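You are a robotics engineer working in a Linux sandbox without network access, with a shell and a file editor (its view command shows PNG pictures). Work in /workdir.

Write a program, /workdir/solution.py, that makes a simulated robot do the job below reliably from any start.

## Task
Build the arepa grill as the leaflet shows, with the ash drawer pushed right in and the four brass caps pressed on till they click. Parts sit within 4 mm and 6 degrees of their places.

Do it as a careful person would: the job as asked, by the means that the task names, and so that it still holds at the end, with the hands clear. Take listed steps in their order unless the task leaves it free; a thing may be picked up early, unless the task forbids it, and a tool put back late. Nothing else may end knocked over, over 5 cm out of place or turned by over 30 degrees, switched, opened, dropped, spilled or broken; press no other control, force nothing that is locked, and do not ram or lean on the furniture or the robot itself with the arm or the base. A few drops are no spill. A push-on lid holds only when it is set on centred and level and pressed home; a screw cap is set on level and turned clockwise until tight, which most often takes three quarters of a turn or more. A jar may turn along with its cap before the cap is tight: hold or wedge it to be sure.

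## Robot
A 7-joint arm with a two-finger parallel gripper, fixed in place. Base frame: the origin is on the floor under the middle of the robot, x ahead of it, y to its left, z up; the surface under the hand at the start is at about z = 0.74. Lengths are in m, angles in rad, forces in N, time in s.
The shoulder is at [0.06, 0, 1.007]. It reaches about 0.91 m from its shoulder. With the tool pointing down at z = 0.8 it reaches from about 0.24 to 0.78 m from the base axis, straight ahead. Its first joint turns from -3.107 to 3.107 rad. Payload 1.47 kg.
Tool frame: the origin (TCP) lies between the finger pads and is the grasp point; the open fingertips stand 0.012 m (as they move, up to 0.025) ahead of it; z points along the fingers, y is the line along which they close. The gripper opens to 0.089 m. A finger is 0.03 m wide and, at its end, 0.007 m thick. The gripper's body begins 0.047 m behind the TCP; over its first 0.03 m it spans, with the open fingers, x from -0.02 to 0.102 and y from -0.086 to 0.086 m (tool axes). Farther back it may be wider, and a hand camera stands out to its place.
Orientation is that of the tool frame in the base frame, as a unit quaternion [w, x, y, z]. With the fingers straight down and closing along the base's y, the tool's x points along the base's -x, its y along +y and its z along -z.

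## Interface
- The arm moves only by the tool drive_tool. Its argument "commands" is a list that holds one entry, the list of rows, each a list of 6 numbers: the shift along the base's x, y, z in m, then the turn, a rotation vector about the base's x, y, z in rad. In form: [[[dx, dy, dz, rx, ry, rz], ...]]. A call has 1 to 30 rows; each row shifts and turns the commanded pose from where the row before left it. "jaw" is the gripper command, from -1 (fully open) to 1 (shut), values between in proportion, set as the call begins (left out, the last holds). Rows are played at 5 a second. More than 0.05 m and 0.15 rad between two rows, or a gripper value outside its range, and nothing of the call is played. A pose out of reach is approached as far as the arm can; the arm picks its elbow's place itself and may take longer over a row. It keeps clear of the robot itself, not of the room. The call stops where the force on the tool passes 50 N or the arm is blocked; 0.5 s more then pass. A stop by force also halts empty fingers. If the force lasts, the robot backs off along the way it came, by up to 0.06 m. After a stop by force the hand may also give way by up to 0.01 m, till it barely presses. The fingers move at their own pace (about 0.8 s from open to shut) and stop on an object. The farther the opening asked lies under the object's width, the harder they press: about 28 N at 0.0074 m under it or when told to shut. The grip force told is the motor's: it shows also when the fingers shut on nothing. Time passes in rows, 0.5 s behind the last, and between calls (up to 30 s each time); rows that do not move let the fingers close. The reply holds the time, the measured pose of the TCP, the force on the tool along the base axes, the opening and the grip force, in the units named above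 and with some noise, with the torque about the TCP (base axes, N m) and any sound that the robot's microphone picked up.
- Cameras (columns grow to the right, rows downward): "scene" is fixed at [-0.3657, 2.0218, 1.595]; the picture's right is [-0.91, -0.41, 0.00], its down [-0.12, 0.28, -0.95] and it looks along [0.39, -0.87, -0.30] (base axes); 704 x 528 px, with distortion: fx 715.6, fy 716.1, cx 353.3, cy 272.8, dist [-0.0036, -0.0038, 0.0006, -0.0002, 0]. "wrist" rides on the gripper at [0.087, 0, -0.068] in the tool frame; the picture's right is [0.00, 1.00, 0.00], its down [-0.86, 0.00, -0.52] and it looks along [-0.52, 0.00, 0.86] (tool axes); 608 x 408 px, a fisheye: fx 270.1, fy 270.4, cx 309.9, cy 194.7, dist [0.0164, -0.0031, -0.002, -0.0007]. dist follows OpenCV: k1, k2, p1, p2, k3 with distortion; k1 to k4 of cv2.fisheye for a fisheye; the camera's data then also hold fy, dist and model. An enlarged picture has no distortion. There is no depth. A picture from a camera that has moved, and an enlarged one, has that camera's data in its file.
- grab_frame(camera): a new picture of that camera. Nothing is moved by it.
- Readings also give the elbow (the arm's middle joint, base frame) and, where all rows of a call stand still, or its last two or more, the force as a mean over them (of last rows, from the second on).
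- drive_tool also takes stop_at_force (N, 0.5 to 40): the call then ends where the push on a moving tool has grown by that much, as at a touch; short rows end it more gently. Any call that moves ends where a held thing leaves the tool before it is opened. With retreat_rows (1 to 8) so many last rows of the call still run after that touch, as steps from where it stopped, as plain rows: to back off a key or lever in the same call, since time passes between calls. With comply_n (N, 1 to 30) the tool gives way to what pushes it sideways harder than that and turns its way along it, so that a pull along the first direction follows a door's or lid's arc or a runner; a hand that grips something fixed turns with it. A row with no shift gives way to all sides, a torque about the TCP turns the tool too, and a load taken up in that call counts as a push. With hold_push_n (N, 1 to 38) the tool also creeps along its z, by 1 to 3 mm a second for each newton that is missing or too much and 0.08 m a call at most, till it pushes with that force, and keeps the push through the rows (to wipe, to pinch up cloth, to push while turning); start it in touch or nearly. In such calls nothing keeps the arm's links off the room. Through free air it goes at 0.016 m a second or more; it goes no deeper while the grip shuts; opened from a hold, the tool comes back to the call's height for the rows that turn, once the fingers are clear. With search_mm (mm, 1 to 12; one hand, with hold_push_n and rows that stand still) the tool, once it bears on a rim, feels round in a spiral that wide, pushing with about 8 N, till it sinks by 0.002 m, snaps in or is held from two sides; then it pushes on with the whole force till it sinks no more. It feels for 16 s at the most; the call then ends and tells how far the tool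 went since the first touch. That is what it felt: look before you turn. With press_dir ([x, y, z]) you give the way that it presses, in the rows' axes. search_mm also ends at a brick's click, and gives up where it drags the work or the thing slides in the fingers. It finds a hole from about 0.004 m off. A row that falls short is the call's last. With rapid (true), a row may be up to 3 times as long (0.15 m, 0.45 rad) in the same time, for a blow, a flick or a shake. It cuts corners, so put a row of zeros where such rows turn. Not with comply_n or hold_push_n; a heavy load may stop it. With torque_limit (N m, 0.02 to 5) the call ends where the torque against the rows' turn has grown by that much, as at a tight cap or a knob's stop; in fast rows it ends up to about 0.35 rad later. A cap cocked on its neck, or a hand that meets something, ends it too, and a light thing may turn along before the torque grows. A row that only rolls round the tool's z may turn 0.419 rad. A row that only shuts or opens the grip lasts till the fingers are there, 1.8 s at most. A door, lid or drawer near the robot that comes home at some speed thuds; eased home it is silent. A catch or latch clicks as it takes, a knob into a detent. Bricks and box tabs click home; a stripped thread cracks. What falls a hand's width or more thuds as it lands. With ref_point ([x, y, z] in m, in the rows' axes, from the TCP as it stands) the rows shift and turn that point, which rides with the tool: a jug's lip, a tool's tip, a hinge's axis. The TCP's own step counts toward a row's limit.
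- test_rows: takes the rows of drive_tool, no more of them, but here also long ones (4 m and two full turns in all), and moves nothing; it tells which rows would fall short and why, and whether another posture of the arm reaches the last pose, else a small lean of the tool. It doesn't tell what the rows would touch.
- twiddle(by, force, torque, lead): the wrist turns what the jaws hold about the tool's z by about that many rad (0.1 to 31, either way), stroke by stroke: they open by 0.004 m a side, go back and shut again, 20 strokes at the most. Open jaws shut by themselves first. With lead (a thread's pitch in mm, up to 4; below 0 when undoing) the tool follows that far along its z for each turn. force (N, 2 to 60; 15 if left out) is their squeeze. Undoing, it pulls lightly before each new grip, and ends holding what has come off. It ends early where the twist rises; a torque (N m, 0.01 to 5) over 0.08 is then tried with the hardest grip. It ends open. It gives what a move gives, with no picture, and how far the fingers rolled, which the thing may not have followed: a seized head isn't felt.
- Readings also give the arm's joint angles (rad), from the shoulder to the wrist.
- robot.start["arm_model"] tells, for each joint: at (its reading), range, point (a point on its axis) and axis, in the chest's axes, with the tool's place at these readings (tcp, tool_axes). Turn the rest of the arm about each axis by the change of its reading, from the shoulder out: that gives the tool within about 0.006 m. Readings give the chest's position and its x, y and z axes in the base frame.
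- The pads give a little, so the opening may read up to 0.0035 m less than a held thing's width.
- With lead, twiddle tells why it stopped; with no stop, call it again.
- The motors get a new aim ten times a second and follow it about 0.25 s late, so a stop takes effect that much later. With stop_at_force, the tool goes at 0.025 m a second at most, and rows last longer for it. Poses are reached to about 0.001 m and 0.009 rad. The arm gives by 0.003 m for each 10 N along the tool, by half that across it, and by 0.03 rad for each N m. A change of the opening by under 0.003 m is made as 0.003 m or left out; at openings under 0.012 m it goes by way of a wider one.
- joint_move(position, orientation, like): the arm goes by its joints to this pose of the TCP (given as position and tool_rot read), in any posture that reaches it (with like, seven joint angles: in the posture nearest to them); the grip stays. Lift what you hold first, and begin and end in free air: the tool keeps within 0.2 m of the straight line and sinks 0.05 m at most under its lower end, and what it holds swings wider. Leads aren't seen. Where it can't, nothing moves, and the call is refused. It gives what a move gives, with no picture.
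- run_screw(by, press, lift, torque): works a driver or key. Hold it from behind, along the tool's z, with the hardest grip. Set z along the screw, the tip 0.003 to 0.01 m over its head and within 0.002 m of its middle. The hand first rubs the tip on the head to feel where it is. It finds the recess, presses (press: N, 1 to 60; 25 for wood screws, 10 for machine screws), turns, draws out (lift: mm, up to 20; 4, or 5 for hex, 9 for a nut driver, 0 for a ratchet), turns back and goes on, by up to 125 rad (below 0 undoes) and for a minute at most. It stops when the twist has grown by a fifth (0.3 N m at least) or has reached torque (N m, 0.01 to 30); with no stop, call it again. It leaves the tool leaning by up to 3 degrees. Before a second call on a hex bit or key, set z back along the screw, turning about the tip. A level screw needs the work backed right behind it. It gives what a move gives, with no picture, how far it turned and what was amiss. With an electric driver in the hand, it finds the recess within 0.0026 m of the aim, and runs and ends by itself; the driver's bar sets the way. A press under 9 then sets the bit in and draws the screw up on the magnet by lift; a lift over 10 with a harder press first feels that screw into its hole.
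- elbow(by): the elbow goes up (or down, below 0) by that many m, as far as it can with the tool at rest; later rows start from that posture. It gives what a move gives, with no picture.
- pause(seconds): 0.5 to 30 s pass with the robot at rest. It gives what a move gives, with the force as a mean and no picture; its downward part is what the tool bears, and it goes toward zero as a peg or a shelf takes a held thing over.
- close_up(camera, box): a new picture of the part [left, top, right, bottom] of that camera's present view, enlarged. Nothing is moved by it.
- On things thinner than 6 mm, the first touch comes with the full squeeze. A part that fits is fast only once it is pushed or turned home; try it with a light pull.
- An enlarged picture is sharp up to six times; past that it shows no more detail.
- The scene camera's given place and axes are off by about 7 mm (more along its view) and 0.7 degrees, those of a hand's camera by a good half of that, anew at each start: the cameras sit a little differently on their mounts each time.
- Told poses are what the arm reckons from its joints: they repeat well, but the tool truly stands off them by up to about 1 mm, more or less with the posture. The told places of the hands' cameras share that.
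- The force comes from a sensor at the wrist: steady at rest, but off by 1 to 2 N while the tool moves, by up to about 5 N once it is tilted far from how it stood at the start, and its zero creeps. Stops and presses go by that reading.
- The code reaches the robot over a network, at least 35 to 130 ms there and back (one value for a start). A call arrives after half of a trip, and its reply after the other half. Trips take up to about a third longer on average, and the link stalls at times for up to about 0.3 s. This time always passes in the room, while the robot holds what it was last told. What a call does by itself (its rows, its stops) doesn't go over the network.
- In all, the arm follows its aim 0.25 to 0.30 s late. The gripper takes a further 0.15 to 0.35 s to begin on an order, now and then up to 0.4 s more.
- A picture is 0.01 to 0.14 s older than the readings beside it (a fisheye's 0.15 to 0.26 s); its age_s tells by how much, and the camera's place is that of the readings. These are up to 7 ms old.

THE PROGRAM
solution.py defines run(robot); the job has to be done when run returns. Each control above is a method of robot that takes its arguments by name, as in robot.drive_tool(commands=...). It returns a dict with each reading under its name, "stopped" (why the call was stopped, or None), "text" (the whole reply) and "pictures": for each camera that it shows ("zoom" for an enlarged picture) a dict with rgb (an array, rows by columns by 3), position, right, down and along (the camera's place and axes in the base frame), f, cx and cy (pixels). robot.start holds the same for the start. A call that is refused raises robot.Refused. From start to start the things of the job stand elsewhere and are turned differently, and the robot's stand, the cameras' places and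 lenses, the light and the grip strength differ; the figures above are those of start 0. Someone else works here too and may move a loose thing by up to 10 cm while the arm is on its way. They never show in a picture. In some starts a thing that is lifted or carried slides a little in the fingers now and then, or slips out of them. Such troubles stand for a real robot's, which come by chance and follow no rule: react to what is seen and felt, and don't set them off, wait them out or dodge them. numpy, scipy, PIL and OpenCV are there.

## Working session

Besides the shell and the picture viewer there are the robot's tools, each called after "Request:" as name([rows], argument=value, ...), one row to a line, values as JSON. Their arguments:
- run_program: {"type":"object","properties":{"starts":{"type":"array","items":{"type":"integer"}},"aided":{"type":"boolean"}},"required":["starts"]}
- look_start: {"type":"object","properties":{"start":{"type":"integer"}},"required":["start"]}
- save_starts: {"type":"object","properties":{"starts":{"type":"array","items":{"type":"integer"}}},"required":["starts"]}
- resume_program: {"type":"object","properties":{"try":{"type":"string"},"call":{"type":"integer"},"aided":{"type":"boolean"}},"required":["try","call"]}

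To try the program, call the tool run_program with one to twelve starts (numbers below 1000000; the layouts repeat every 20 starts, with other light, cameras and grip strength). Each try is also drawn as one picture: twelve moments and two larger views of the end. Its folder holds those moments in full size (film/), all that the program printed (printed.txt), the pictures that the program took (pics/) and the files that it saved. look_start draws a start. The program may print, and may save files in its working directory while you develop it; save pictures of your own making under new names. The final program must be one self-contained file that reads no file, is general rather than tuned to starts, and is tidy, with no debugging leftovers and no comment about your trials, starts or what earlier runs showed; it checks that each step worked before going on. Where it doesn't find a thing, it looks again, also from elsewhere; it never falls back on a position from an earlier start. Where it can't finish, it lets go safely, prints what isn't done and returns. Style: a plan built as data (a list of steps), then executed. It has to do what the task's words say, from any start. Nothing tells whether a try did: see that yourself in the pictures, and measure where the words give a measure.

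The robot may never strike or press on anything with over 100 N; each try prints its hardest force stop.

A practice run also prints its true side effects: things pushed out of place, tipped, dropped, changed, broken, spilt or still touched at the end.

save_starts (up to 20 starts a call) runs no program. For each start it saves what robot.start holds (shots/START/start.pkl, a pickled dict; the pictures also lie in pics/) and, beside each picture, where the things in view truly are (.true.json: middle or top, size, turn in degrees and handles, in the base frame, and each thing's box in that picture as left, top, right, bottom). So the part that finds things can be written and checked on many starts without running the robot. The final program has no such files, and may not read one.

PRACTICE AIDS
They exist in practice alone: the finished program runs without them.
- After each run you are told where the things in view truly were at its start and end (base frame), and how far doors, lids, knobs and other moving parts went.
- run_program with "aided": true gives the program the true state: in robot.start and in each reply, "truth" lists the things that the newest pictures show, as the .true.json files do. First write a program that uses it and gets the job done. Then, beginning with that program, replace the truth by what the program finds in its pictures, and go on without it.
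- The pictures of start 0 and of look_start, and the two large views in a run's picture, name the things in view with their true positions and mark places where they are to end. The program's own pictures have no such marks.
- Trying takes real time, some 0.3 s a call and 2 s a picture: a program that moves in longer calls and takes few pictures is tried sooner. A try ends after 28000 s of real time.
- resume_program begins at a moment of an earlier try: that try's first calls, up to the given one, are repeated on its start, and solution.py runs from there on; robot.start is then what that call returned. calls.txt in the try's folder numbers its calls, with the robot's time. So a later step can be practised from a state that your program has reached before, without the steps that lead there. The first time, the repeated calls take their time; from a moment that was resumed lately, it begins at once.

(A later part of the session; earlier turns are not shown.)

```bash
cd /workdir && sed -n 1,270p src/45_scene.py
```

```text
# ------------------------------------------------------------------------------- what is known

class Thing:
    """A part or a fixture. Its pose is kept relative to what carries it, if anything does."""

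    def __init__(self, name, pose, carrier=None):
        self.name, self.shape, self.carrier = name, SHAPES[name], carrier
        self.pose, self.failed_grips, self.failed_shoves, self.least_support = pose, Counter(), [], SEEN

    @property
    def pose(self):
        return self.local if self.carrier is None else self.carrier.pose @ self.local

    @pose.setter
    def pose(self, pose):
        self.local = pose if self.carrier is None else inv(self.carrier.pose) @ pose

    def hand_over(self, carrier):
        pose, self.carrier = self.pose, carrier
        self.pose = pose

    def corners(self):
        return apply(self.pose, self.shape.corners)

    def middle(self):
        return apply(self.pose, self.shape.middle)


class Scene:
    """The things of the job, the bench's top, and the clutter. The more caution (up to one), the wider a
    berth the hand gives them."""

    def __init__(self, height):
        self.height, self.things, self.caution = height, [], 1.0
        self.to_edge = self.to_clutter = np.ones(GRID.shape[:2])

    def named(self, *names):
        return [thing for thing in self.things if thing.name in names]

    def group(self, thing):
        """A thing and all that it carries."""
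        return [other for other in self.things if thing in (other, other.carrier)]

    def group_shape(self, thing):
        return loaded_shape(thing.name, [(other.name, other.local) for other in self.things if other.carrier is thing])

    def solids(self, without=()):
        return [(thing.shape, thing.pose) for thing in self.things if thing not in without]

    def cover(self, things):
        return np.any([np.zeros(GRID.shape[:2], bool)] + [footprint(t.shape, t.pose) for t in things], axis=0)

    def clutter_heights(self):
        return np.clip(0.08 - 2 * self.to_clutter, 0.08, 0.22)

    def relief(self, without):
        """How high above the bench things stand in each cell."""
        heights = np.where(self.to_clutter < 0, self.clutter_heights(), 0).astype(np.float32)
        for shape, pose in self.solids(without):
            for solid in (apply(pose, solid) for solid in shape.solids):
                under = filled(heights.shape, cell_of(solid))
                heights[under] = np.maximum(heights[under], solid[:, 2].max() - self.height)
        return heights

    def gaps(self, points, solids):
        """About how far each point is from the solids and the bench."""
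        gaps = points[:, 2] - self.height
        for shape, pose in solids:
            local = apply(inv(pose), points)
            near = np.flatnonzero(shape.beside(local, 20 * MM))
            gaps[near] = np.minimum(gaps[near], shape.distance(local[near]))
        return gaps

    def room(self, tool, opening, solids):
        """How much room the hand has to spare among the solids, the clutter and the bench."""
        points, needed = arm_points(tool, opening)
        aside = values_at(self.to_clutter, points) - (30 * self.caution - 20) * MM
        over = points[:, 2] - self.height - values_at(self.clutter_heights(), points)
        return (np.minimum(self.gaps(points, solids), np.maximum(aside, over)) - needed * (0.3 + 0.7 * self.caution)).min()


# ---------------------------------------------------------------------------------------- grips

# pose: the tool's pose in the part. entry: the same as the fingers go in and out.
Grip = namedtuple("Grip", "cost pose entry width opening")
LAST_RESORT = 20
QUARTERS, HALVES, TWELFTHS = range(0, 360, 90), (0, 180), range(0, 360, 30)


def grips(point, yaws, width, opening, leans=(0,), cost=0.0):
    """Grips with the fingertips at a point of a part; millimetres and degrees."""
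    poses = [(lean, hand(np.array(point) * MM, yaw * DEG, lean * DEG) @ shift(z=-fingertip(width * MM)))
             for yaw in yaws for lean in leans]
    return [Grip(cost + abs(lean) / 30, pose, pose, width * MM, opening * MM) for lean, pose in poses]


def lying_grips(rest, points, yaws, turns, depths, width, steepest=55):
    """Grips that reach so deep past points of a part that lies in a rest, shifted aside to clear the ground.
    The first points and depths are the best."""
    found, leans = [], [lean * DEG for lean in (0, 20, -20, 35, -35, 45, -45, 55, -55) if abs(lean) <= steepest]
    for point, depth, yaw, lean in itertools.product(points, depths, yaws, leans):
        tip = hand(apply(rest, np.multiply(point, MM)), yaw * DEG, lean) @ shift(z=depth * MM)
        lacking = 15 * MM * abs(np.sin(lean)) + 1.2 * MM - tip[2, 3]
        pose = inv(rest) @ tip @ shift(x=lacking / np.sin(lean) if lacking > 0 else 0, z=-fingertip(width * MM))
        cost = 5 + abs(lean) + points.index(point) / 3 + 2 * depths.index(depth)
        for turned, spare in itertools.product([turn(z=angle * DEG) @ pose for angle in turns], (20, 9)):
            found.append(Grip(cost - spare / 10, turned, turned, width * MM, (width + spare) * MM))
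    return found


def face_grips(offsets=(0,), leans=(0, 25, 45), cost=0.0):
    """Grips on the faces of a panel, at places along its top. Those that lean along it reach a little farther."""
    found = []
    for offset, yaw, lean in itertools.product(offsets, HALVES, leans):
        x, depth = offset + 25 * np.sin(lean * DEG) * np.cos(yaw * DEG), np.interp(abs(lean), [0, 25, 45], [32, 24, 15])
        found += grips((x, 0, PANEL_TOP - depth), [yaw], 3, 26, [lean], cost + abs(offset) / 40)
    return found


def edge_grips(half_length):
    """Grips on the faces of a panel that reach over its ends or its foot."""
    edges = [(shift(x * MM, 0, z * MM) @ turn(y=angle * DEG) @ shift(z=-(PANEL_TOP - 8) * MM), offsets)
             for x, z, angle, offsets in ((half_length, 47, 90, (0, 25, -25)), (-half_length, 47, -90, (0, 25, -25)),
                                          (0, 0, 180, (0, 45, -45)))]
    return [grip._replace(pose=edge @ grip.pose, entry=edge @ grip.pose)
            for edge, offsets in edges for grip in face_grips(offsets, (0, 25, -25), 8)]


def corner_grips(point, slopes, width, opening):
    """Grips that close along a panel, with a corner of the pads at a point (or its twin across the panel), and
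    the fingers at so many degrees to the panel's face."""
    poses = [turn(z=side * DEG) @ shift(*np.multiply(point, MM)) @ turn(x=-slope * DEG)
             @ hand((0, 15 * MM * np.sign(89 - slope), fingertip(width * MM)), yaw * DEG)
             for slope, side, yaw in itertools.product(slopes, HALVES, (90, 270))]
    return [Grip(7 + number / 8 + abs(point[0]) / 20, pose, pose, width * MM, opening * MM) for number, pose in enumerate(poses)]


def swung(angle):
    """A side panel's turn about the line of its teeth."""
    return shift(z=(NOTCH_FLOOR + 4) * MM) @ turn(x=angle) @ shift(z=-(NOTCH_FLOOR + 4) * MM)


def dangling_grips(slope, cost=0.0):
    """Grips on a tooth of a side panel that lies flat. The panel swings down as it is lifted."""
    return [grip._replace(cost=grip.cost + cost, pose=swung(np.sign(grip.pose[1, 2]) * (20 - slope) * DEG) @ grip.pose)
            for x in (0, 30, -30) for grip in corner_grips((x, -0.6, NOTCH_FLOOR + 1.7), [slope], 19, 23)]


def ledge_grips():
    """Grips that carry an end panel which lies flat by the ledge that is uppermost."""
    faces = [turn(z=side * DEG) @ shift(0, 2.7 * MM, (LEDGE_TOP - 1.5) * MM) @ turn(x=-90 * DEG) for side in HALVES]
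    upright = [grip for x, lean in itertools.product((0, 22, -22), (0, 20, -20, 35, -35, 48, -48))
               for grip in grips((x, 0, 15 * abs(np.sin(lean * DEG))), HALVES, 3, 20, [lean], 6 + abs(x) / 20)]
    upright += grips((0, 0, 0), (90, 270), 80, 88.8, cost=7)
    return [grip._replace(pose=face @ grip.pose, entry=face @ grip.pose) for face in faces for grip in upright]


def ledge_end_grips():
    """Grips on both ends of an end panel's ledge. They do to take it up from lying flat and to stand it upright."""
    return corner_grips((0, 2.7, LEDGE_TOP - 1.5), (45, 37, 55), 80, 88.8)


def tooth_grips():
    """Grips on the middle tooth of a side panel. They can lean across the panel, and so reach farthest."""
    return [grip for lean in (15, 25, 35)
            for grip in grips((0, 0, NOTCH_FLOOR + 1 + 1.5 * np.tan(lean * DEG)), (90, 270), 19, 23, [lean], 1.5)]


def wall_grips():
    """Grips on the drawer's walls; they do to carry it, but not to slide it in."""
    walls = [((0, DRAWER_BACK - 1.3), 0, 1.0), ((0, DRAWER_FRONT + 1.3), 0, 1.0), ((73.5, 14), 90, 0.8), ((-73.5, 14), 90, 0.8)]
    found = []
    for (middle, along, length), side, lean, offset in itertools.product(walls, (0, 180), (0, 20, 35, 48), (0, 20, 42)):
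        yaw = (along + side) * DEG
        x, y = np.array(middle) + (12 - offset * length) * np.array([np.cos(yaw), np.sin(yaw)])
        found += grips((x, y, 4.5 + 15 * np.sin(lean * DEG)), [along + side], 2.6, 26, [lean], 0.5 + offset / 25)
    return found


@lru_cache(maxsize=None)
def rib_grips(sense):
    """Grips on the ribs of the base. A pinch does to slide it (sense 0) but not to turn it; for that the
    fingers stay apart, and bear on the rib from either side like a spanner."""
    found = []
    for middle, along, width in (((0, STOP_Y), 0, 5), ((RAIL_X, 0), 90, 7.2), ((-RAIL_X, 0), 90, 7.2)):
        for yaw, offset in itertools.product((along, along + 180), [0] if sense else range(-40, 41, 20)):
            point = apply(flat(*middle, PLATE_TOP + 2, along * DEG), [offset, 0, 0])
            if sense:
                bearing_on, loose = grips(point, (yaw + 62 * sense, yaw + 48 * sense), 70, 70)
                found.append(bearing_on._replace(entry=loose.pose))
            else:
                found += grips(point, [yaw], width, 26)
    return found


# grips: those with which the part can be put in its place. turns: the yaws that leave it looking the
# same. mouth: how far above its seat it meets the grill. play: how far above its seat it may be let
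# go. lift: how far it is drawn out of its packing.
Kind = namedtuple("Kind", "grips turns mouth play lift")
KINDS = {
    "post": Kind(grips((0, 0, 78), QUARTERS, 22, 42)
                 + lying_grips(RESTS["post"][0], [(0, 0, z) for z in (72, 95, 52, 35)], HALVES, QUARTERS, (7, -1.5), 22),
                 QUARTERS, 20 * MM, 9 * MM, 25 * MM),
    "side panel": Kind(face_grips() + tooth_grips() + face_grips((0, 35, -35), (0, 25, -25), 5)
                       + dangling_grips(90) + dangling_grips(110, LAST_RESORT), HALVES, 95 * MM, 22 * MM, 25 * MM),
    "end panel": Kind(face_grips() + face_grips((0, 30, -30), (0, 25, -25), 5) + ledge_end_grips(),
                      HALVES, 95 * MM, 22 * MM, 25 * MM),
    "drawer": Kind(grips((0, KNOB_Y - 5, 7.5), [-90], 30, 50, (-18,)), [0], 10 * MM, 25 * MM, 10 * MM),
    "grate": Kind(grips((0, 0, 22), (90, 270), 11.4, 40, (0, 20)), HALVES, 67 * MM, 12 * MM, 10 * MM),
    "bar": Kind(grips((0, 0, -4.5), (90, 270), 9.8, 18, (0, 18))
                + lying_grips(RESTS["bar"][0], [(0, y, 0) for y in (0, 25, -25, 45, -45)], [90], HALVES, [4.5], 9.8, 35),
                HALVES, 10 * MM, 5.5 * MM, 15 * MM),
    "cap": Kind(grips((0, 0, 3), TWELFTHS, 28, 48), TWELFTHS, 8 * MM, 6.5 * MM, 10 * MM),
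}
CARRYING_GRIPS = {name: kind.grips for name, kind in KINDS.items()} | {
    "side panel": face_grips((0, 35, -35), (0, 25, -25)) + edge_grips(99.5),
    "end panel": face_grips((0, 30, -30), (0, 25, -25)) + edge_grips(64.5) + ledge_grips() + ledge_end_grips(),
    "drawer": KINDS["drawer"].grips + wall_grips(),
    "cap": (KINDS["cap"].grips + lying_grips(RESTS["cap"][0], [(0, 0, 9)], [0], TWELFTHS, [3.5], 28, 35)
            + [grip for rest in RESTS["cap"][1:] for grip in lying_grips(rest, [(0, 0, 6)], HALVES, TWELFTHS, [4.5], 28)])}
MOST_ASKEW = {name: (62 if name in PANELS else 28) * DEG for name in KINDS}
BACK_OFF = shift(z=-58 * MM)


def usable(scene, opening, tool, solids, rise):
    """Whether the hand can come to a pose, work there, and rise from it."""
    return (all(within_reach(pose) for pose in (tool, tool @ BACK_OFF, shift(z=rise) @ tool))
            and all(scene.room(tool @ shift(z=-back * MM), opening, solids) > 0 for back in (0, 28, 58)))


def between_pads(grip):
    """Points in the room that the fingers sweep as they close, in the tool's axes."""
    aside = np.arange(grip.width / 2 + 1 * MM, grip.opening / 2, 1.5 * MM)
    behind_tips = fingertip(grip.width) - np.array([4, 12, 24]) * MM
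    return np.array(list(itertools.product((-12 * MM, 0, 12 * MM), (*aside, *-aside), behind_tips)))


def can_take(scene, part, grip, pose):
    """Whether a grip can be used to lift a part that is so posed, or holds it already."""
    if isinstance(part.carrier, Arm):
        return True
    tool, others = pose @ grip.entry, scene.solids(without=[part])
    return ((grip.cost < LAST_RESORT or scene.caution < 0.2) and handy(tool, askew=MOST_ASKEW[part.name])
            and usable(scene, grip.opening, tool, [*others, (part.shape, pose)], KINDS[part.name].lift)
            and scene.gaps(apply(tool, between_pads(grip)), others).min() > 0)


def choose_grip(scene, part, choices, goals, start=None, bend=WELL_BENT):
    """The best grip that serves where the part is and, with the wrist so much bent, at one of the goals; and that goal."""
    start, askew, others = part.pose if start is None else start, MOST_ASKEW[part.name], scene.solids(without=[part])
    taking = start @ np.reshape([grip.entry for grip in choices], (-1, 1, 4, 4))
    leaving = np.array(goals) @ np.reshape([grip.pose for grip in choices], (-1, 1, 4, 4))
    strain = 3 * np.maximum(25 * DEG - np.minimum(wrist_bend(taking), wrist_bend(leaving)), 0)

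    def cost(pair):
        grip, rolls = choices[pair[0]], abs(wrist_roll(taking[pair[0], 0])) + abs(wrist_roll(leaving[tuple(pair)]))
        return grip.cost + 0.3 * rolls + strain[tuple(pair)] + 100 * goals[pair[1]][2, 3] + part.failed_grips[id(grip)]

    @lru_cache(maxsize=None)
    def lifts(number):
        return can_take(scene, part, choices[number], start)

    for i, j in sorted(np.argwhere(handy(taking, askew=askew) & handy(leaving, bend, askew)), key=cost):
        if lifts(i) and usable(scene, choices[i].opening, leaving[i, j], others, KINDS[part.name].mouth + 20 * MM):
            return choices[i], goals[j]
    return None


# ------------------------------------------------------------------------- room on the bench
```

```bash
cd /workdir && sed -n 271,530p src/45_scene.py
```

```text
COARSE = GRID[::2, ::2]


def lattice(x, y, spacing=12):
    """Points that fill a rectangle, given as for box()."""
    (x0, y0, _), (x1, y1, _) = box(x, y, 0)[[0, -1]]
    xs, ys = (np.linspace(a, b, int((b - a) / spacing) + 2) for a, b in ((x0, x1), (y0, y1)))
    return MM * np.array([(x, y, 0) for x in xs for y in ys])


def least_under(field, points, yaws):
    """For each yaw and each coarse cell: the field's least value under the points, laid there."""
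    field, result = field[::2, ::2].astype(np.float32), []
    for yaw in yaws:
        cells = np.rint(apply(turn(z=yaw), points)[:, :2] / (2 * CELL)).astype(int)
        kernel = np.zeros([2 * np.abs(cells).max() + 1] * 2, np.uint8)
        kernel[tuple((cells + len(kernel) // 2).T)] = 1
        result.append(cv2.erode(field, kernel))
    return np.array(result)


def free_spots(scene, part, rest, kept_free):
    """Poses in which a part can lie in a rest on the bench with room round it, the nearest first."""
    others = [thing for thing in scene.things if thing is not part]
    field = np.minimum.reduce([distance_from(scene.cover(others)), distance_from(kept_free) + 15 * MM,
                               scene.to_clutter - 15 * MM, scene.to_edge + 10 * MM])
    size = apply(rest, part.shape.corners).max(axis=0) / MM
    yaws = yaw_of(part.pose @ inv(rest)) + np.array([0] if abs(size[0] - size[1]) < 1 else TWELFTHS) * DEG
    room = least_under(field, lattice(*size[:2]), yaws)[:, ::4, ::4]
    places = COARSE[::4, ::4]
    out = np.linalg.norm(places - SHOULDER[:2], axis=2)
    cost = (np.linalg.norm(places - part.middle()[:2], axis=2) + 0.05 * np.abs(wrap(yaws - yaws[0]))[:, None, None]
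            + 10 * np.maximum(45 * MM - room, 0) + 3 * np.maximum(out - 0.58, 0))
    spots = np.argwhere((room > 10 * MM) & (out > 0.28) & (out < 0.78))
    spots = spots[np.argsort(cost[tuple(spots.T)])[:400]]
    return [flat(*places[i, j], scene.height, yaws[k]) @ rest for k, i, j in spots]


def empty_slots(scene, part):
    """The poses in which a panel can be stood in the rack."""
    slots = [scene.named("rack")[0].pose @ place for name, place in PACKED["rack"] if name == part.name and name in PANELS]
    return [slot for slot in slots if all(apart(slot, other.pose)[0] > 30 * MM for other in scene.named(*PANELS) if other is not part)]


def racked(part, spot):
    return part.name in PANELS and tilt_of(spot) < 10 * DEG


Move = namedtuple("Move", "grip release spot")


def releases(part, spot):
    """The poses in which a part can be let go so that it comes to lie in a spot: in it or just over it,
    or, if it is a panel that is to lie flat, raised about one of its edges."""
    poses = [shift(z=drop * MM) @ spot for drop in ([0] if part.name in PANELS else [0, 6, 12])]
    if part.name in PANELS and not racked(part, spot):
        end, angle = part.shape.corners[:, 0].max(), 65 * DEG
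        edges = (shift(), turn(x=-angle)), (shift(z=PANEL_TOP * MM), turn(x=angle)), (shift(end), turn(z=-angle)), (shift(-end), turn(z=angle))
        poses += [spot @ edge @ raising @ inv(edge) for edge, raising in edges]
    return [pose @ turn(z=angle * DEG) for pose in poses for angle in KINDS[part.name].turns]


def moves_to(scene, part, start, spots, choices=None):
    """The moves by which a part can be taken from a pose to each of the spots."""
    choices = [grip for grip in choices or CARRYING_GRIPS[part.name] if can_take(scene, part, grip, start)]
    for spot in spots if choices else ():
        choice = choose_grip(scene, part, choices, releases(part, spot), start, STRAINED if racked(part, spot) else WELL_BENT)
        if choice:
            yield Move(*choice, spot)


def first_move(scene, part, kept_free, suits):
    """The first of the moves that bring a part to lie handily in a free spot that suits; or None."""
    spots = [free_spots(scene, part, rest, kept_free) for rest in RESTS[part.name]]
    good, slots = list(itertools.islice(filter(suits, spots[0]), 120)), list(filter(suits, empty_slots(scene, part)))
    for move in moves_to(scene, part, part.pose, good + slots):
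        return move
    staging, elsewhere = (moves_to(scene, part, part.pose, some[::5]) for some in spots), None
    for move in itertools.chain(*(itertools.islice(moves, 80 // len(spots) ** 2) for moves in staging)):
        if any(moves_to(scene, part, move.spot, good[::5] + slots)):
            return move
        elsewhere = elsewhere or apart(move.spot, part.pose)[0] > 20 * MM and move
    return elsewhere


def lies_flat(part):
    return part.name in PANELS and abs(part.pose[2, 1]) > np.cos(25 * DEG)


def pushing_poses(part, skin, yaw):
    """Where the shut fingers can begin to move a part toward a yaw: on top of a panel that lies flat, else behind the part."""
    middle, low = part.middle(), skin[:, 2].min()
    if lies_flat(part):
        places = [apply(part.pose, part.shape.middle + (x * MM, 0, z * MM)) + (0, 0, 5 * MM)
                  for x in (0, 25, -25, 50, -50) for z in (5, 30, -33)]
    else:
        along = flat(*middle[:2], 0, yaw)
        places = [apply(along, [apply(inv(along), skin)[:, 0].min() - 22 * MM, 0, z]) for z in (low + 3 * MM, middle[2])]
    return [hand(place + (0, 0, 15 * MM * np.sin(lean * DEG)), yaw + side * DEG, lean * DEG) @ shift(z=-fingertip(0))
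            for place, lean, side in itertools.product(places, (0, 25, 45), QUARTERS)]


def shoves(scene, part):
    """The poses between which the shut fingers can move a part out of a tight place: first to where it can
    be gripped, and to the roomiest place first."""
    others, skin = scene.solids(without=[part]), apply(part.pose, part.shape.skin(part.shape.radius / 12))
    room = distance_from(scene.relief([part]) > skin[:, 2].min() - scene.height + 10 * MM)
    room = np.minimum.reduce([room, scene.to_edge - 40 * MM, scene.to_clutter - 50 * MM])
    tightest, options = min(scene.gaps(skin + (0, 0, 4 * MM), others).min(), 0) - 1 * MM, []
    for yaw in np.arange(0, 360, 15) * DEG:
        ahead = turn(z=yaw)[:3, 0]
        if any(ahead @ unit(failed) > np.cos(25 * DEG) for failed in part.failed_shoves):
            continue
        for step in range(1, 17):
            way = 10 * MM * step * ahead
            cluttered = values_at(scene.to_clutter, skin + way).min() < min(values_at(scene.to_clutter, skin).min(), 0)
            if cluttered or scene.gaps(skin + way + (0, 0, 4 * MM), others).min() < tightest:
                break
            if step % 2 == 0:
                options.append((step * MM - np.minimum(values_at(room, skin + way), 60 * MM).mean(), yaw, way))

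    @lru_cache(maxsize=None)
    def starts(yaw):
        return [tool for tool in pushing_poses(part, skin, yaw) if handy(tool) and usable(scene, 0, tool, scene.solids(), 0)]

    for choosy, (_, yaw, way) in itertools.product((True, False), sorted(options, key=lambda option: option[0])):
        grips_there = (grip for grip in (*KINDS[part.name].grips, *CARRYING_GRIPS[part.name])
                       if can_take(scene, part, grip, shift(*way) @ part.pose))
        if starts(yaw) and (not choosy or any(grips_there)):
            way = way + (0 if lies_flat(part) else 12 * MM) * unit(way)
            for tool in starts(yaw):
                if all(usable(scene, 0, shift(*done * way) @ tool, others, 0) for done in np.linspace(0.15, 1, 7)):
                    yield tool, way


def over_bare_bench(scene, start, end, without):
    """The corners of a way between two places that leads as little as may be over other things or near the edge."""
    places = GRID[::6, ::6]
    out = np.linalg.norm(places - SHOULDER[:2], axis=2)
    clear = np.minimum(distance_from(scene.relief(without) > 20 * MM), scene.to_edge - 50 * MM)[::6, ::6]
    toll = (1 + 6 * np.clip(1 - clear / 0.05, 0, 2) + 30 * ((out < 0.27) | (out > 0.74))).ravel()
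    one, other = cKDTree(places.reshape(-1, 2)).query_pairs(14 * CELL, output_type="ndarray").T
    places = places.reshape(-1, 2)
    lengths = np.linalg.norm(places[one] - places[other], axis=1) * (toll[one] + toll[other])
    first, last = (np.linalg.norm(places - place[:2], axis=1).argmin() for place in (start, end))
    graph = sparse.csr_matrix((lengths, (one, other)), shape=(len(places),) * 2)
    path, onward = [first], csgraph.dijkstra(graph, directed=False, indices=last, return_predecessors=True)[1]
    while onward[path[-1]] >= 0:
        path.append(onward[path[-1]])
    return cv2.approxPolyDP(places[path].astype(np.float32), 15 * MM, False)[:, 0]


BASE_AREA = lattice(125, 90)
FEET = box(SOCKET_X, SOCKET_Y, 0) * MM
LANE_AREA = lattice(78, (-245, -90))
DRAWER_SEAT = part_pose(0, STOP_Y - 2.5 - DRAWER_BACK, PLATE_TOP)
DRAWER_RUN = 145 * MM


def workable(base, spare=0):
    """Whether the arm reaches all of the grill, and can slide the drawer in, with the base so posed."""
    knob = base @ DRAWER_SEAT @ KINDS["drawer"].grips[0].pose
    entry = base @ shift(y=-DRAWER_RUN, z=0.06) @ DRAWER_SEAT @ KINDS["drawer"].grips[0].pose
    corners = apply(base, box(SOCKET_X, SOCKET_Y, (240, 240))[::2] * MM)
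    return (max(abs(wrist_roll(knob)), abs(wrist_roll(entry))) < (160 - 10 * spare) * DEG
            and 0.17 + 0.02 * spare < stretch(entry) < 0.6
            and all(stretch(hand(corner, 0)) < 0.62 - 0.02 * spare for corner in corners))


SENSES = (None, 0, 1, -1)


def shortest_ways(allowed, toll, start):
    """The cost of the way from start to each allowed (yaw, x, y) cell, and the node before each node.

    Each cell has a node for each of the SENSES: let go, being slid, being turned left, or right."""
    count = len(toll)
    nodes, cells = np.full(allowed.shape, -1, np.int32), np.arange(count, dtype=np.int32)
    nodes[allowed] = cells
    ends = np.tile(cells[:, None], (len(SENSES), 1, 10))
    lengths = np.full(ends.shape, 0.1)
    for layer, sense in list(enumerate(SENSES))[1:]:
        ends[0, :, layer] += layer * count
        for link, move in enumerate(itertools.product([sense], (-1, 0, 1), (-1, 0, 1))):
            end = np.roll(nodes, np.negative(move), axis=(0, 1, 2))[allowed]
            end = np.where(end < 0, cells, end)
            ends[layer, :, link] = layer * count + end
            lengths[layer, :, link] = np.linalg.norm(np.multiply(move, (8, 5, 5))) * MM * toll[end]
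    graph = sparse.csr_matrix((lengths.ravel(), ends.ravel(), np.arange(0, ends.size + 1, 10, dtype=np.int32)))
    way, before = csgraph.dijkstra(graph, indices=nodes[start], return_predecessors=True)
    return way[:count], before


def base_route(scene, reluctance):
    """The legs, each a sense and a list of poses, by which the base is brought to where it can be built
    up with the drawer's lane free.

    The route keeps off what is fixed, and keeps the feet on the bench. Caps and the grate are gone round where that is cheap. The base
    stays where it is unless another place is better by the reluctance."""
    base = scene.named("base")[0]
    about = [thing for thing in scene.things if thing not in scene.group(base)]
    yaws = yaw_of(base.pose) + np.arange(0, 360, 5) * DEG
    fixed = scene.cover([thing for thing in about if thing.name not in ("cap", "grate")])
    fixed = np.minimum(distance_from(fixed), scene.to_clutter - 10 * MM)
    grate = distance_from(scene.cover([thing for thing in about if thing.name == "grate"]))
    room, inland = least_under(fixed, BASE_AREA, yaws), least_under(scene.to_edge, FEET, yaws)
    start = (0, *np.rint((base.pose[:2, 3] - COARSE[0, 0]) / (2 * CELL)).astype(int))
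    allowed = ((room > min(room[start], 3 * MM) - 3 * MM) & (inland > min(inland[start], 20 * MM) - 6 * MM)
               & (np.linalg.norm(COARSE - base.pose[:2, 3], axis=2) < 0.22))
    k, i, j = np.nonzero(allowed)
    places, angles = COARSE[i, j] - COARSE[start[1:]] + base.pose[:2, 3], yaws[k]

    def lack(field, area, wanted):
        return np.clip(1 - least_under(field, area, yaws)[allowed] / wanted, 0, 1) ** 2

    def caps_near(area, wanted):
        count = 0
        for cap in (thing for thing in about if thing.name == "cap"):
            local = ((cap.pose[:2, 3] - places) @ [1, 1j]) * np.exp(-1j * angles)
            local = np.column_stack([local.real, local.imag])
            gap = np.linalg.norm(local - np.clip(local, area[0, :2], area[-1, :2]), axis=1)
            count = count + np.clip((wanted - gap) / (12 * MM) + 1, 0, 1)
        return count

    toll = (1 + 25 * np.clip(1 - room[allowed] / 0.02, 0, 1.5) ** 2 + 6 * caps_near(BASE_AREA, 0.022)
            + 8 * lack(grate, BASE_AREA, 0.02) + 40 * lack(scene.to_edge, FEET, 0.045))
    way, before = shortest_ways(allowed, toll, start)
    unfit = (6 * lack(fixed, BASE_AREA, 0.025) + 12 * lack(fixed, LANE_AREA, 0.025)
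             + 8 * lack(scene.to_clutter, BASE_AREA, 0.04) + 6 * lack(scene.to_edge, BASE_AREA, 0.015)
             + 0.5 * (caps_near(BASE_AREA, 0.056) + caps_near(LANE_AREA, 0.022))
             + lack(grate, BASE_AREA, 0.02) + lack(grate, LANE_AREA, 0.02) + reluctance * (way > 0))
    goals = np.flatnonzero((np.abs(wrap(angles + 90 * DEG)) < 70 * DEG) & np.isfinite(way))
    for node in goals[np.argsort((way + unfit)[goals])]:
        if workable(flat(*places[node], scene.height, angles[node]), spare=way[node] > 0):
            path, legs = [node], []
            while before[path[0]] >= 0:
                path.insert(0, before[path[0]])
            for sense, leg in itertools.groupby(path, lambda node: SENSES[node // len(way)]):
                cells = np.array(list(leg)) % len(way)
                steps = np.pad(np.column_stack([places[cells], np.unwrap(angles[cells])]), ((2, 2), (0, 0)), mode="edge")
                steps = ndimage.gaussian_filter1d(steps, 1.2, axis=0)
                legs.append((sense, [flat(x, y, scene.height, yaw) for x, y, yaw in steps]))
            return legs[1::2]
    raise Trouble("there is no room to build the grill")


def working_area(route):
    """The cells that the base sweeps along some poses, and those that the hand needs round the last."""
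    def area(pose, points):
        return filled(GRID.shape[:2], cell_of(apply(pose, points)))

    swept = grown(np.any([area(pose, BASE_AREA) for pose in route], axis=0) | area(route[-1], LANE_AREA), 12 * MM)
    return swept, grown(area(route[-1], BASE_AREA), 40 * MM)
```

```bash
cd /workdir && sed -n 1,370p src/50_job.py
```

```text
# -------------------------------------------------------------------------------------- the job

BENCH_HEIGHT = 0.74
CRUISE = 0.165
DRAWER_PUSH = grips((0, -93.3, 5), [-90], 0, 0, (-18,))[0].pose


def spreads(*rows):
    """Expected shifts (millimetres) and turns (degrees) of a thing: the usual ones, then wider ones."""
    return np.array(rows) * np.repeat([MM, DEG], 3)


FROM_ABOVE = spreads([7, 7, 0, 0, 0, 3.5], [16, 16, 0, 0, 0, 8])
UNDERFOOT = spreads([2.5, 2.5, 0, 0, 0, 1.2], [8, 8, 0, 0, 0, 4])
LYING = spreads([4, 4, 1, 0, 0, 2], [12, 12, 1, 0, 0, 6])
STANDING = spreads([3, 3, 0.7, 1.2, 0.7, 1.5], [5, 5, 3, 3, 2, 3])
CRADLED = spreads([0.8, 1.5, 0.3, 0, 0, 0.3], [2, 3, 1, 0.5, 0, 1])
IN_HAND = spreads([1.2, 0.7, 1.5, 0.7, 0.6, 0.7], [1.2, 0.7, 9, 0.7, 0.6, 0.7], [4, 0.7, 4, 1, 3, 1], [9, 0.7, 9, 1, 9, 1])
SLID, HINGED = spreads([1.5, 0.7, 4, 0.7, 3, 0.7], [1.5, 2, 2, 4, 1.5, 1])
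AT_REST = {"post": STANDING, "side panel": STANDING, "end panel": STANDING, "bar": CRADLED,
           "drawer": LYING, "grate": LYING, "cap": LYING * [1, 1, 1, 0, 0, 0]}
SEARCH_PLACES = np.array(list(itertools.product((0.42, 0.68), (-0.5, -0.25, 0, 0.25, 0.5))))


def berth(part):
    """How far above other things a part is carried: a tall one may hang lower than is thought."""
    return (45 if part.name in TALL_PARTS else 20) * MM


def lies_in(pose, seat):
    distance, angle = apart(pose, seat)
    return distance < 4 * MM and angle < 5 * DEG


def between_rails(pose):
    """Whether the drawer, so posed in the base, can be pushed the rest of its way."""
    aside, out, above = np.abs(pose - DRAWER_SEAT)[:3, 3]
    return aside < 8 * MM and out < DRAWER_RUN - 10 * MM and above < 12 * MM and apart(pose, DRAWER_SEAT)[1] < 10 * DEG


class Builder:
    """Carries out the steps of the plan."""

    def __init__(self, robot):
        self.arm, self.scene = Arm(robot), Scene(BENCH_HEIGHT)
        self.base, self.fitted = None, []
        # The part that is being dealt with, its grip, where it was and what carried it, and its seat in the base.
        self.part = self.held_by = self.taken_from = self.taken_off = self.seat = None
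        self.astray = False

    # ------------------------------------------------------------------------------ getting about

    def raised(self, tool, clearance=CRUISE):
        """The pose, lifted till the hand is so far above the bench."""
        lowest = arm_points(tool, self.arm.opening)[0][:, 2].min()
        return pulled_in(shift(z=max(self.scene.height + clearance - lowest, 0)) @ tool)

    def detour(self, goal):
        """Poses by which a small held part goes round other things, among which it would be hard to get at if it fell."""
        held, direct = self.held, self.arm.poses_through([goal], 0.5)
        if not held or held.shape.radius > 70 * MM:
            return []
        grasp = held.local @ shift(*held.shape.middle)
        corners = over_bare_bench(self.scene, held.middle(), (goal @ grasp)[:3, 3], without=[held])
        run, low = np.cumsum(np.linalg.norm(np.diff(corners, axis=0), axis=1)), min(self.arm.aim[2, 3], goal[2, 3])
        tools = [direct[round(part / run[-1] * (len(direct) - 1))] for part in run[:-1]]
        return [shift(*corner - (tool @ grasp)[:2, 3], low - tool[2, 3]) @ tool for corner, tool in zip(corners[1:], tools)]

    def crossing(self, goal):
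        """Poses that lead from above the tool to above a goal. The empty hand goes over the whole kit; a
        part is carried no higher than the things on its way demand."""
        arm, scene, held = self.arm, self.scene, self.held
        poses = np.array([pulled_in(pose) for pose in arm.poses_through([*self.detour(goal), goal], 0.6 if held else 0.9)])
        relief = cv2.dilate(scene.relief(without=[held]), disc(20 * MM))
        floor = relief + berth(held) if held else np.maximum(relief + 20 * MM, CRUISE)
        load = apply(held.local, held.shape.skin(8 * MM)) if held else np.zeros((0, 3))
        ways = [np.vstack([arm_points(pose, arm.opening)[0], apply(pose, load)]) for pose in poses]
        lacking = np.array([(scene.height + values_at(floor, way) - way[:, 2]).max() for way in ways])
        lacking[[0, -1]] = np.maximum(lacking[[0, -1]], 0)
        least = poses[:, 2, 3] + lacking
        arch = np.minimum(np.maximum.accumulate(least), np.maximum.accumulate(least[::-1])[::-1])
        count = np.arange(len(arch))
        poses[:, 2, 3] = (arch - 25 * MM * np.maximum(np.abs(count - count[:, None]) - 1, 0)).max(axis=1)
        return [pulled_in(pose) for pose in poses]

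    def travel(self, goal, opening=None):
        """Rises, crosses the bench, and comes down to a pose."""
        arm = self.arm
        if arm.cramped or arm.twisted and not self.held:
            self.unfold()
        if self.held:
            opening = None
            arm.lift_elbow()
        if opening is not None and abs(opening - arm.opening) > 2 * MM:
            arm.move(self.raised(arm.aim))
        arm.move(*self.crossing(goal), goal, pace=0.9 if self.held else 1.0, opening=opening)

    def unfold(self):
        """Rises well clear of the bench, bit by bit if a joint is at its end, and gives the arm its plainest posture."""
        arm = self.arm
        for _ in range(30):
            with suppress(OutOfReach):
                arm.move(self.raised(arm.aim), self.raised(arm.aim, 0.34 if self.held else 0.28))
                out = bearing(arm.pose)
                return arm.unfold(hand(apply(flat(*SHOULDER[:2], self.scene.height, out), [0.44, 0, 0.35]), out))
            arm.lift_elbow()
        raise Trouble("the arm cannot rise")

    def vantage(self, pose, height):
        """A pose from which the camera looks down on a place; the more steeply, the farther out it is."""
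        out = bearing(pose)
        lean = np.interp(np.linalg.norm(pose[:2, 3] - SHOULDER[:2]), [0.33, 0.5], [0, CAMERA_SLANT])
        spot = apply(flat(*pose[:2, 3], self.scene.height, out), [-0.02 - 0.09 * lean, 0, height])
        return self.raised(hand(spot, out, lean))

    def three_sides(self, place):
        """Poses from which the camera looks down on a place from three sides."""
        out = np.linalg.norm(place[:2] - SHOULDER[:2])
        middle = flat(*SHOULDER[:2], 0, bearing(shift(*place))) @ shift(x=np.clip(out, 0.47, 0.7))
        return [self.vantage(middle @ shift(*offset), 0.24) for offset in ((0, 0.11), (-0.1 if out > 0.6 else 0.1, 0), (0, -0.11))]

    def standpoint(self, part, tool):
        """Where to look at a part from, with the fingers drawn back to this pose: a panel is hard to judge edge-on."""
        sides = [shift(z=12 * MM) @ tool @ shift(y=y) for y in (-40 * MM, 40 * MM) if part.name in PANELS]
        sides = [side for side in sides if self.scene.room(side, self.held_by.opening, self.scene.solids()) > 0]
        return min(filter(within_reach, sides), key=lambda side: abs(stretch(side) - 0.4), default=tool)

    # ------------------------------------------------------------------------------------ looking

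    def sight(self, thing, view, choices, pivot=None):
        """Fits a thing, with all that it carries, to a view; tells how surely it is there, if at all."""
        shape, others = self.scene.group_shape(thing), self.scene.solids(without=self.scene.group(thing))
        best, gain = Fit(thing.pose, 0.0, 0), 0.14 if thing is self.held else 0.07
        for spread in choices:
            if best.support < PLAINLY_SEEN:
                found = fit(shape, thing.pose, [view], spread, others, pivot)
                best = found if found.support > best.support + gain else best
        if best.support > thing.least_support:
            thing.pose = best.pose
            return best.support
        return 0.0

    def close_up(self, thing, margin=8):
        return self.arm.look_at(np.vstack([other.corners() for other in self.scene.group(thing)]), margin)

    def sight_part(self, part):
        """Whether a part is seen from here, about where it should be."""
        if part.carrier is None:
            return self.sight(part, self.close_up(part), LYING, level_axes(part.shape, part.pose))
        return self.sight(part, self.close_up(part), AT_REST[part.name])

    def glance(self, thing, turns=(0,)):
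        """Whether a thing lies on the bench about where it was, after one of the turns, as seen from here."""
        view, last, found = self.close_up(thing, 14), thing.pose, []
        for angle in turns:
            thing.pose = last @ turn(z=angle * DEG)
            found.append((self.sight(thing, view, FROM_ABOVE, level_axes(thing.shape, thing.pose)), thing.pose))
        support, thing.pose = max(found, key=lambda pair: pair[0])
        return support > 0

    def inspect(self, thing, turns=(0,)):
        """The same, as seen from right above it."""
        self.travel(self.vantage(thing.pose, 0.26 if thing is self.base and self.fitted else 0.22), FULL_OPENING)
        return self.glance(thing, turns)

    def tour(self, stations, look):
        """The views that look gives at each of the stations, from the nearer end on."""
        views, nearer_last = [], apart(self.arm.pose, stations[-1])[0] < apart(self.arm.pose, stations[0])[0]
        for station in stations[::-1] if nearer_last else stations:
            self.travel(station, FULL_OPENING)
            views.append(look())
        return views

    def scan(self):
        """Views of the whole bench from above."""
        stations = [hand((0.52, y, self.scene.height + 0.37), 0, CAMERA_SLANT) for y in np.linspace(0.44, -0.44, 5)]
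        return self.tour(stations, self.arm.look)

    def locate(self, thing, turns=(0,)):
        """Finds a thing on the bench: where it was, else round about, else anywhere."""
        last, others = thing.pose, self.scene.solids(without=self.scene.group(thing))
        if self.inspect(thing, turns):
            return
        if thing.name in RESTS:
            return self.hunt(thing)
        for look_round in (lambda: [self.arm.look()], self.scan):
            found = Bench(look_round(), self.scene.height).find(thing.name, self.scene.group_shape(thing), others)
            for thing.pose in sorted(found[:4], key=lambda pose: apart(pose, last)[0] > 0.15)[:3]:
                if self.inspect(thing, LOOKALIKES.get(thing.name, [0])):
                    return
        thing.pose = last
        raise Trouble(f"the {thing.name} was not found")

    def finds_round(self, finder, place, guesses):
        """What may be a lost part round a place, each seen closely, the likeliest first."""
        for finds in finder.likeliest(self.tour(self.three_sides(place), self.arm.look), place, guesses):
            middle = apply(finds[0].pose, finder.shape.middle)
            around = middle + (finder.shape.radius + 20 * MM) * box(1, 1, 0)
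            yield finder.surest(finds, self.tour(self.three_sides(middle), lambda: self.arm.look_at(around)))

    def hunt(self, part, guesses=()):
        """Finds a part that has fallen or been moved, however it lies: round where it was, else farther off.
        A doubtful find ends the search only as long as no grip on the part has failed."""
        finder, last = Finder(self.scene, part), part.middle()[:2]
        farther = [place for place in SEARCH_PLACES if values_at(self.scene.to_edge, place) > -50 * MM]
        best, least, plain = None, 0.52, False
        for place in last, *sorted(farther, key=lambda place: np.linalg.norm(place - last)):
            for find in self.finds_round(finder, place, [part.pose, *guesses]):
                score = find.support + find.merit - (0 if place is last else 0.15)
                if find.support > 0.35 and score > least:
                    best, least, plain = find, score, find.support + find.merit > 0.8
                if plain:
                    break
            if plain or best and place is last and not part.failed_grips.total():
                break
        if not best:
            raise Trouble(f"the {part.name} was not found")
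        sunk = max(self.scene.height - apply(best.pose, part.shape.corners)[:, 2].min(), 0)
        part.carrier, part.local, part.least_support = None, shift(z=sunk) @ best.pose, min(SEEN, best.support - 0.15)

    def look_round_base(self):
        """Makes sure of where the base is, and of the loose parts near it."""
        self.locate(self.base)
        near = [part for part in self.scene.named("grate", "cap", "drawer")
                if part.carrier is None and apart(part.pose, self.base.pose)[0] < 0.3]
        for part in [part for part in near if not self.glance(part)]:
            self.locate(part)

    def calibrate(self):
        """Learns how the camera sits on the hand, and, by touch, how high the bench is."""
        arm, base, views = self.arm, self.base, []
        out = bearing(base.pose)
        for yaw, lean in ((-90 * DEG, 0), (0, 0), (90 * DEG, 0), (0, CAMERA_SLANT)):
            spot = apply(flat(*base.pose[:3, 3], out + yaw), [-0.02 - 0.04 * lean, 0, 0.22 - 0.05 * lean])
            self.travel(pulled_in(hand(spot, out + yaw, lean)), FULL_OPENING)
            views.append(self.close_up(base, 14))
        _, base.pose, support = fit_mount(views, base.shape, base.pose)
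        if support < SEEN:
            raise Trouble("the base is not where it was")
        touch = hand(apply(base.pose, [0, 0, PLATE_TOP * MM + fingertip(0)]), out)
        self.travel(shift(z=15 * MM) @ touch, 0.0)
        untouched = arm.feel(shift(z=-7 * MM) @ touch, 4, stride=1.5 * MM)
        error = arm.pose[2, 3] - touch[2, 3]
        arm.move(shift(z=40 * MM) @ touch)
        if untouched or abs(error) > 6 * MM:
            raise Trouble("the base was not felt where it was seen")
        self.scene.height += error
        arm.mount_error, base.pose, _ = fit_mount(views, base.shape, shift(z=error) @ base.pose)

    def survey(self):
        """Finds all the parts, and what else is on the bench."""
        scene = self.scene = Scene(self.scene.height)

        def add(name):
            for pose in bench.find(name, loaded_shape(name, PACKED.get(name, ())), scene.solids()):
                thing = Thing(name, pose)
                scene.things += [thing, *(Thing(part, pose @ place, thing) for part, place in PACKED.get(name, ()))]
                return thing
            raise Trouble(f"the {name} was not found")

        views = self.scan()
        bench = Bench(views, scene.height)
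        self.base = add("base")
        self.calibrate()
        for view in views:
            view.pose = view.told @ self.arm.mount_error
        bench = Bench(views, scene.height)
        found = [add(name) for name in ("rack", "grate", "drawer", "holder")]
        caps = bench.caps(scene.solids())[:4]
        if len(caps) < 4:
            raise Trouble("not all the caps were found")
        scene.things += [Thing("cap", pose) for pose in caps]
        top, clutter = bench.top_and_clutter(scene.solids())
        scene.to_edge, scene.to_clutter = distance_from(~top), distance_from(clutter)
        for thing in *found, self.base:
            self.locate(thing, LOOKALIKES.get(thing.name, [0]))

    # ------------------------------------------------------------------------ taking and leaving

    def reach_in(self, tool):
        """Brings the open fingers from just behind a pose to it."""
        self.arm.settle(tool @ BACK_OFF)
        if not self.arm.feel(tool, 8):
            self.arm.move(tool @ BACK_OFF, pace=0.4)
            raise Trouble("the fingers met something")

    def pinch(self, grip):
        self.arm.grip(0)
        if not 0.4 * grip.width < self.arm.opening or abs(self.arm.opening - grip.width) > 4 * MM:
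            self.open_and_leave(grip)
            raise Trouble("the fingers did not close on the part")

    def open_and_leave(self, grip):
        self.arm.grip(min(max(grip.opening, self.arm.opening + 4 * MM), FULL_OPENING))
        self.arm.move(pulled_in(self.arm.aim @ BACK_OFF), pace=0.4)

    @property
    def held(self):
        return self.part if self.part and self.part.carrier is self.arm else None

    @property
    def lost_hold(self):
        return self.held is not None and self.arm.opening < 0.4 * self.held_by.width

    def take(self, part, grip):
        """Picks a part up. A grip that fails is less likely to be chosen again."""
        arm, carrier = self.arm, part.carrier
        self.part, self.held_by, self.taken_from, self.taken_off = part, grip, part.pose, carrier
        part.failed_grips[id(grip)] += 2
        self.travel(self.standpoint(part, part.pose @ grip.entry @ BACK_OFF), grip.opening)
        if not self.sight_part(part):
            self.astray = True
            raise Trouble(f"the {part.name} was not where it had been")
        self.taken_from, self.astray = part.pose, carrier is None
        self.reach_in(part.pose @ grip.entry)
        if grip.entry is not grip.pose:
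            arm.feel(arm.aim @ shift(z=2 * MM), 4, stride=1 * MM)
        self.pinch(grip)
        part.carrier, part.local, part.least_support = arm, inv(grip.entry), SEEN
        arm.sounds, self.astray = "", False
        dangles = part.name == "side panel" and grip.width > 4 * MM and tilt_of(part.pose) > 10 * DEG
        if not arm.feel(shift(z=0.12 if dangles else KINDS[part.name].lift) @ arm.aim, 30) and not self.lost_hold:
            arm.feel(self.holding(self.taken_from), 10)
            self.let_go(carrier)
            raise Trouble(f"the {part.name} did not come free")
        part.failed_grips[id(grip)] -= 2
        self.check_grip()
        if dangles:
            self.sight_swing()

    def sight_swing(self):
        """Sees how far a side panel has swung down on the tooth by which it is held."""
        part = self.held
        view = self.arm.look_at(apply(part.pose, [0, 0, NOTCH_FLOOR * MM]) + box(0.1, 0.1, (-0.1, 0)))
        starts = [part.pose @ swung(angle * DEG) for angle in range(-120, 121, 10)]
        fits = [fit(part.shape, start, [view], HINGED, pivot=shift(z=NOTCH_FLOOR * MM))
                for start in starts if start[2, 2] > part.pose[2, 2] - 0.01]
        part.pose = max(fits, key=lambda found: found.support).pose
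        self.check_hold(view)

    def present_grip(self):
        return [self.held_by._replace(pose=inv(self.held.local), entry=inv(self.held.local))]

    def let_go(self, carrier=None):
        self.held.hand_over(carrier)
        self.open_and_leave(self.held_by)

    def check_grip(self):
        if self.lost_hold:
            raise Trouble(f"the {self.held.name} slipped out of the fingers")

    def holding(self, pose):
        """The tool's pose that gives the held part this pose."""
        return pose @ inv(self.held.local)

    def check_hold(self, view):
        """Sees how the part sits in the fingers. A tall one may have slid a good way down, and swung."""
        part, last = self.held, self.held.pose
        plumb = inv(last) @ hand(self.arm.pose[:3, 3], heading(self.arm.pose))
        support = self.sight(part, view, IN_HAND, pivot=plumb)
        if support < PLAINLY_SEEN and part.name in TALL_PARTS:
            starts = [last @ plumb @ shift(z=sag * MM) @ turn(y=swing * DEG) @ inv(plumb)
                      for sag, swing in itertools.product((0, 10, 20, 30), (0, 10, -10, 20, -20, 32, -32))]
            fits = [fit(part.shape, start, [view], SLID, self.scene.solids(without=[part]), plumb) for start in starts]
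            best = max(fits, key=lambda found: found.support * min(found.samples / 50, 1))
            if best.support > max(support + 0.14, PLAINLY_SEEN) and best.samples > 40:
                part.pose, support = best.pose, best.support
        if not support:
            raise Trouble(f"the {part.name} is not seen in the fingers")
```

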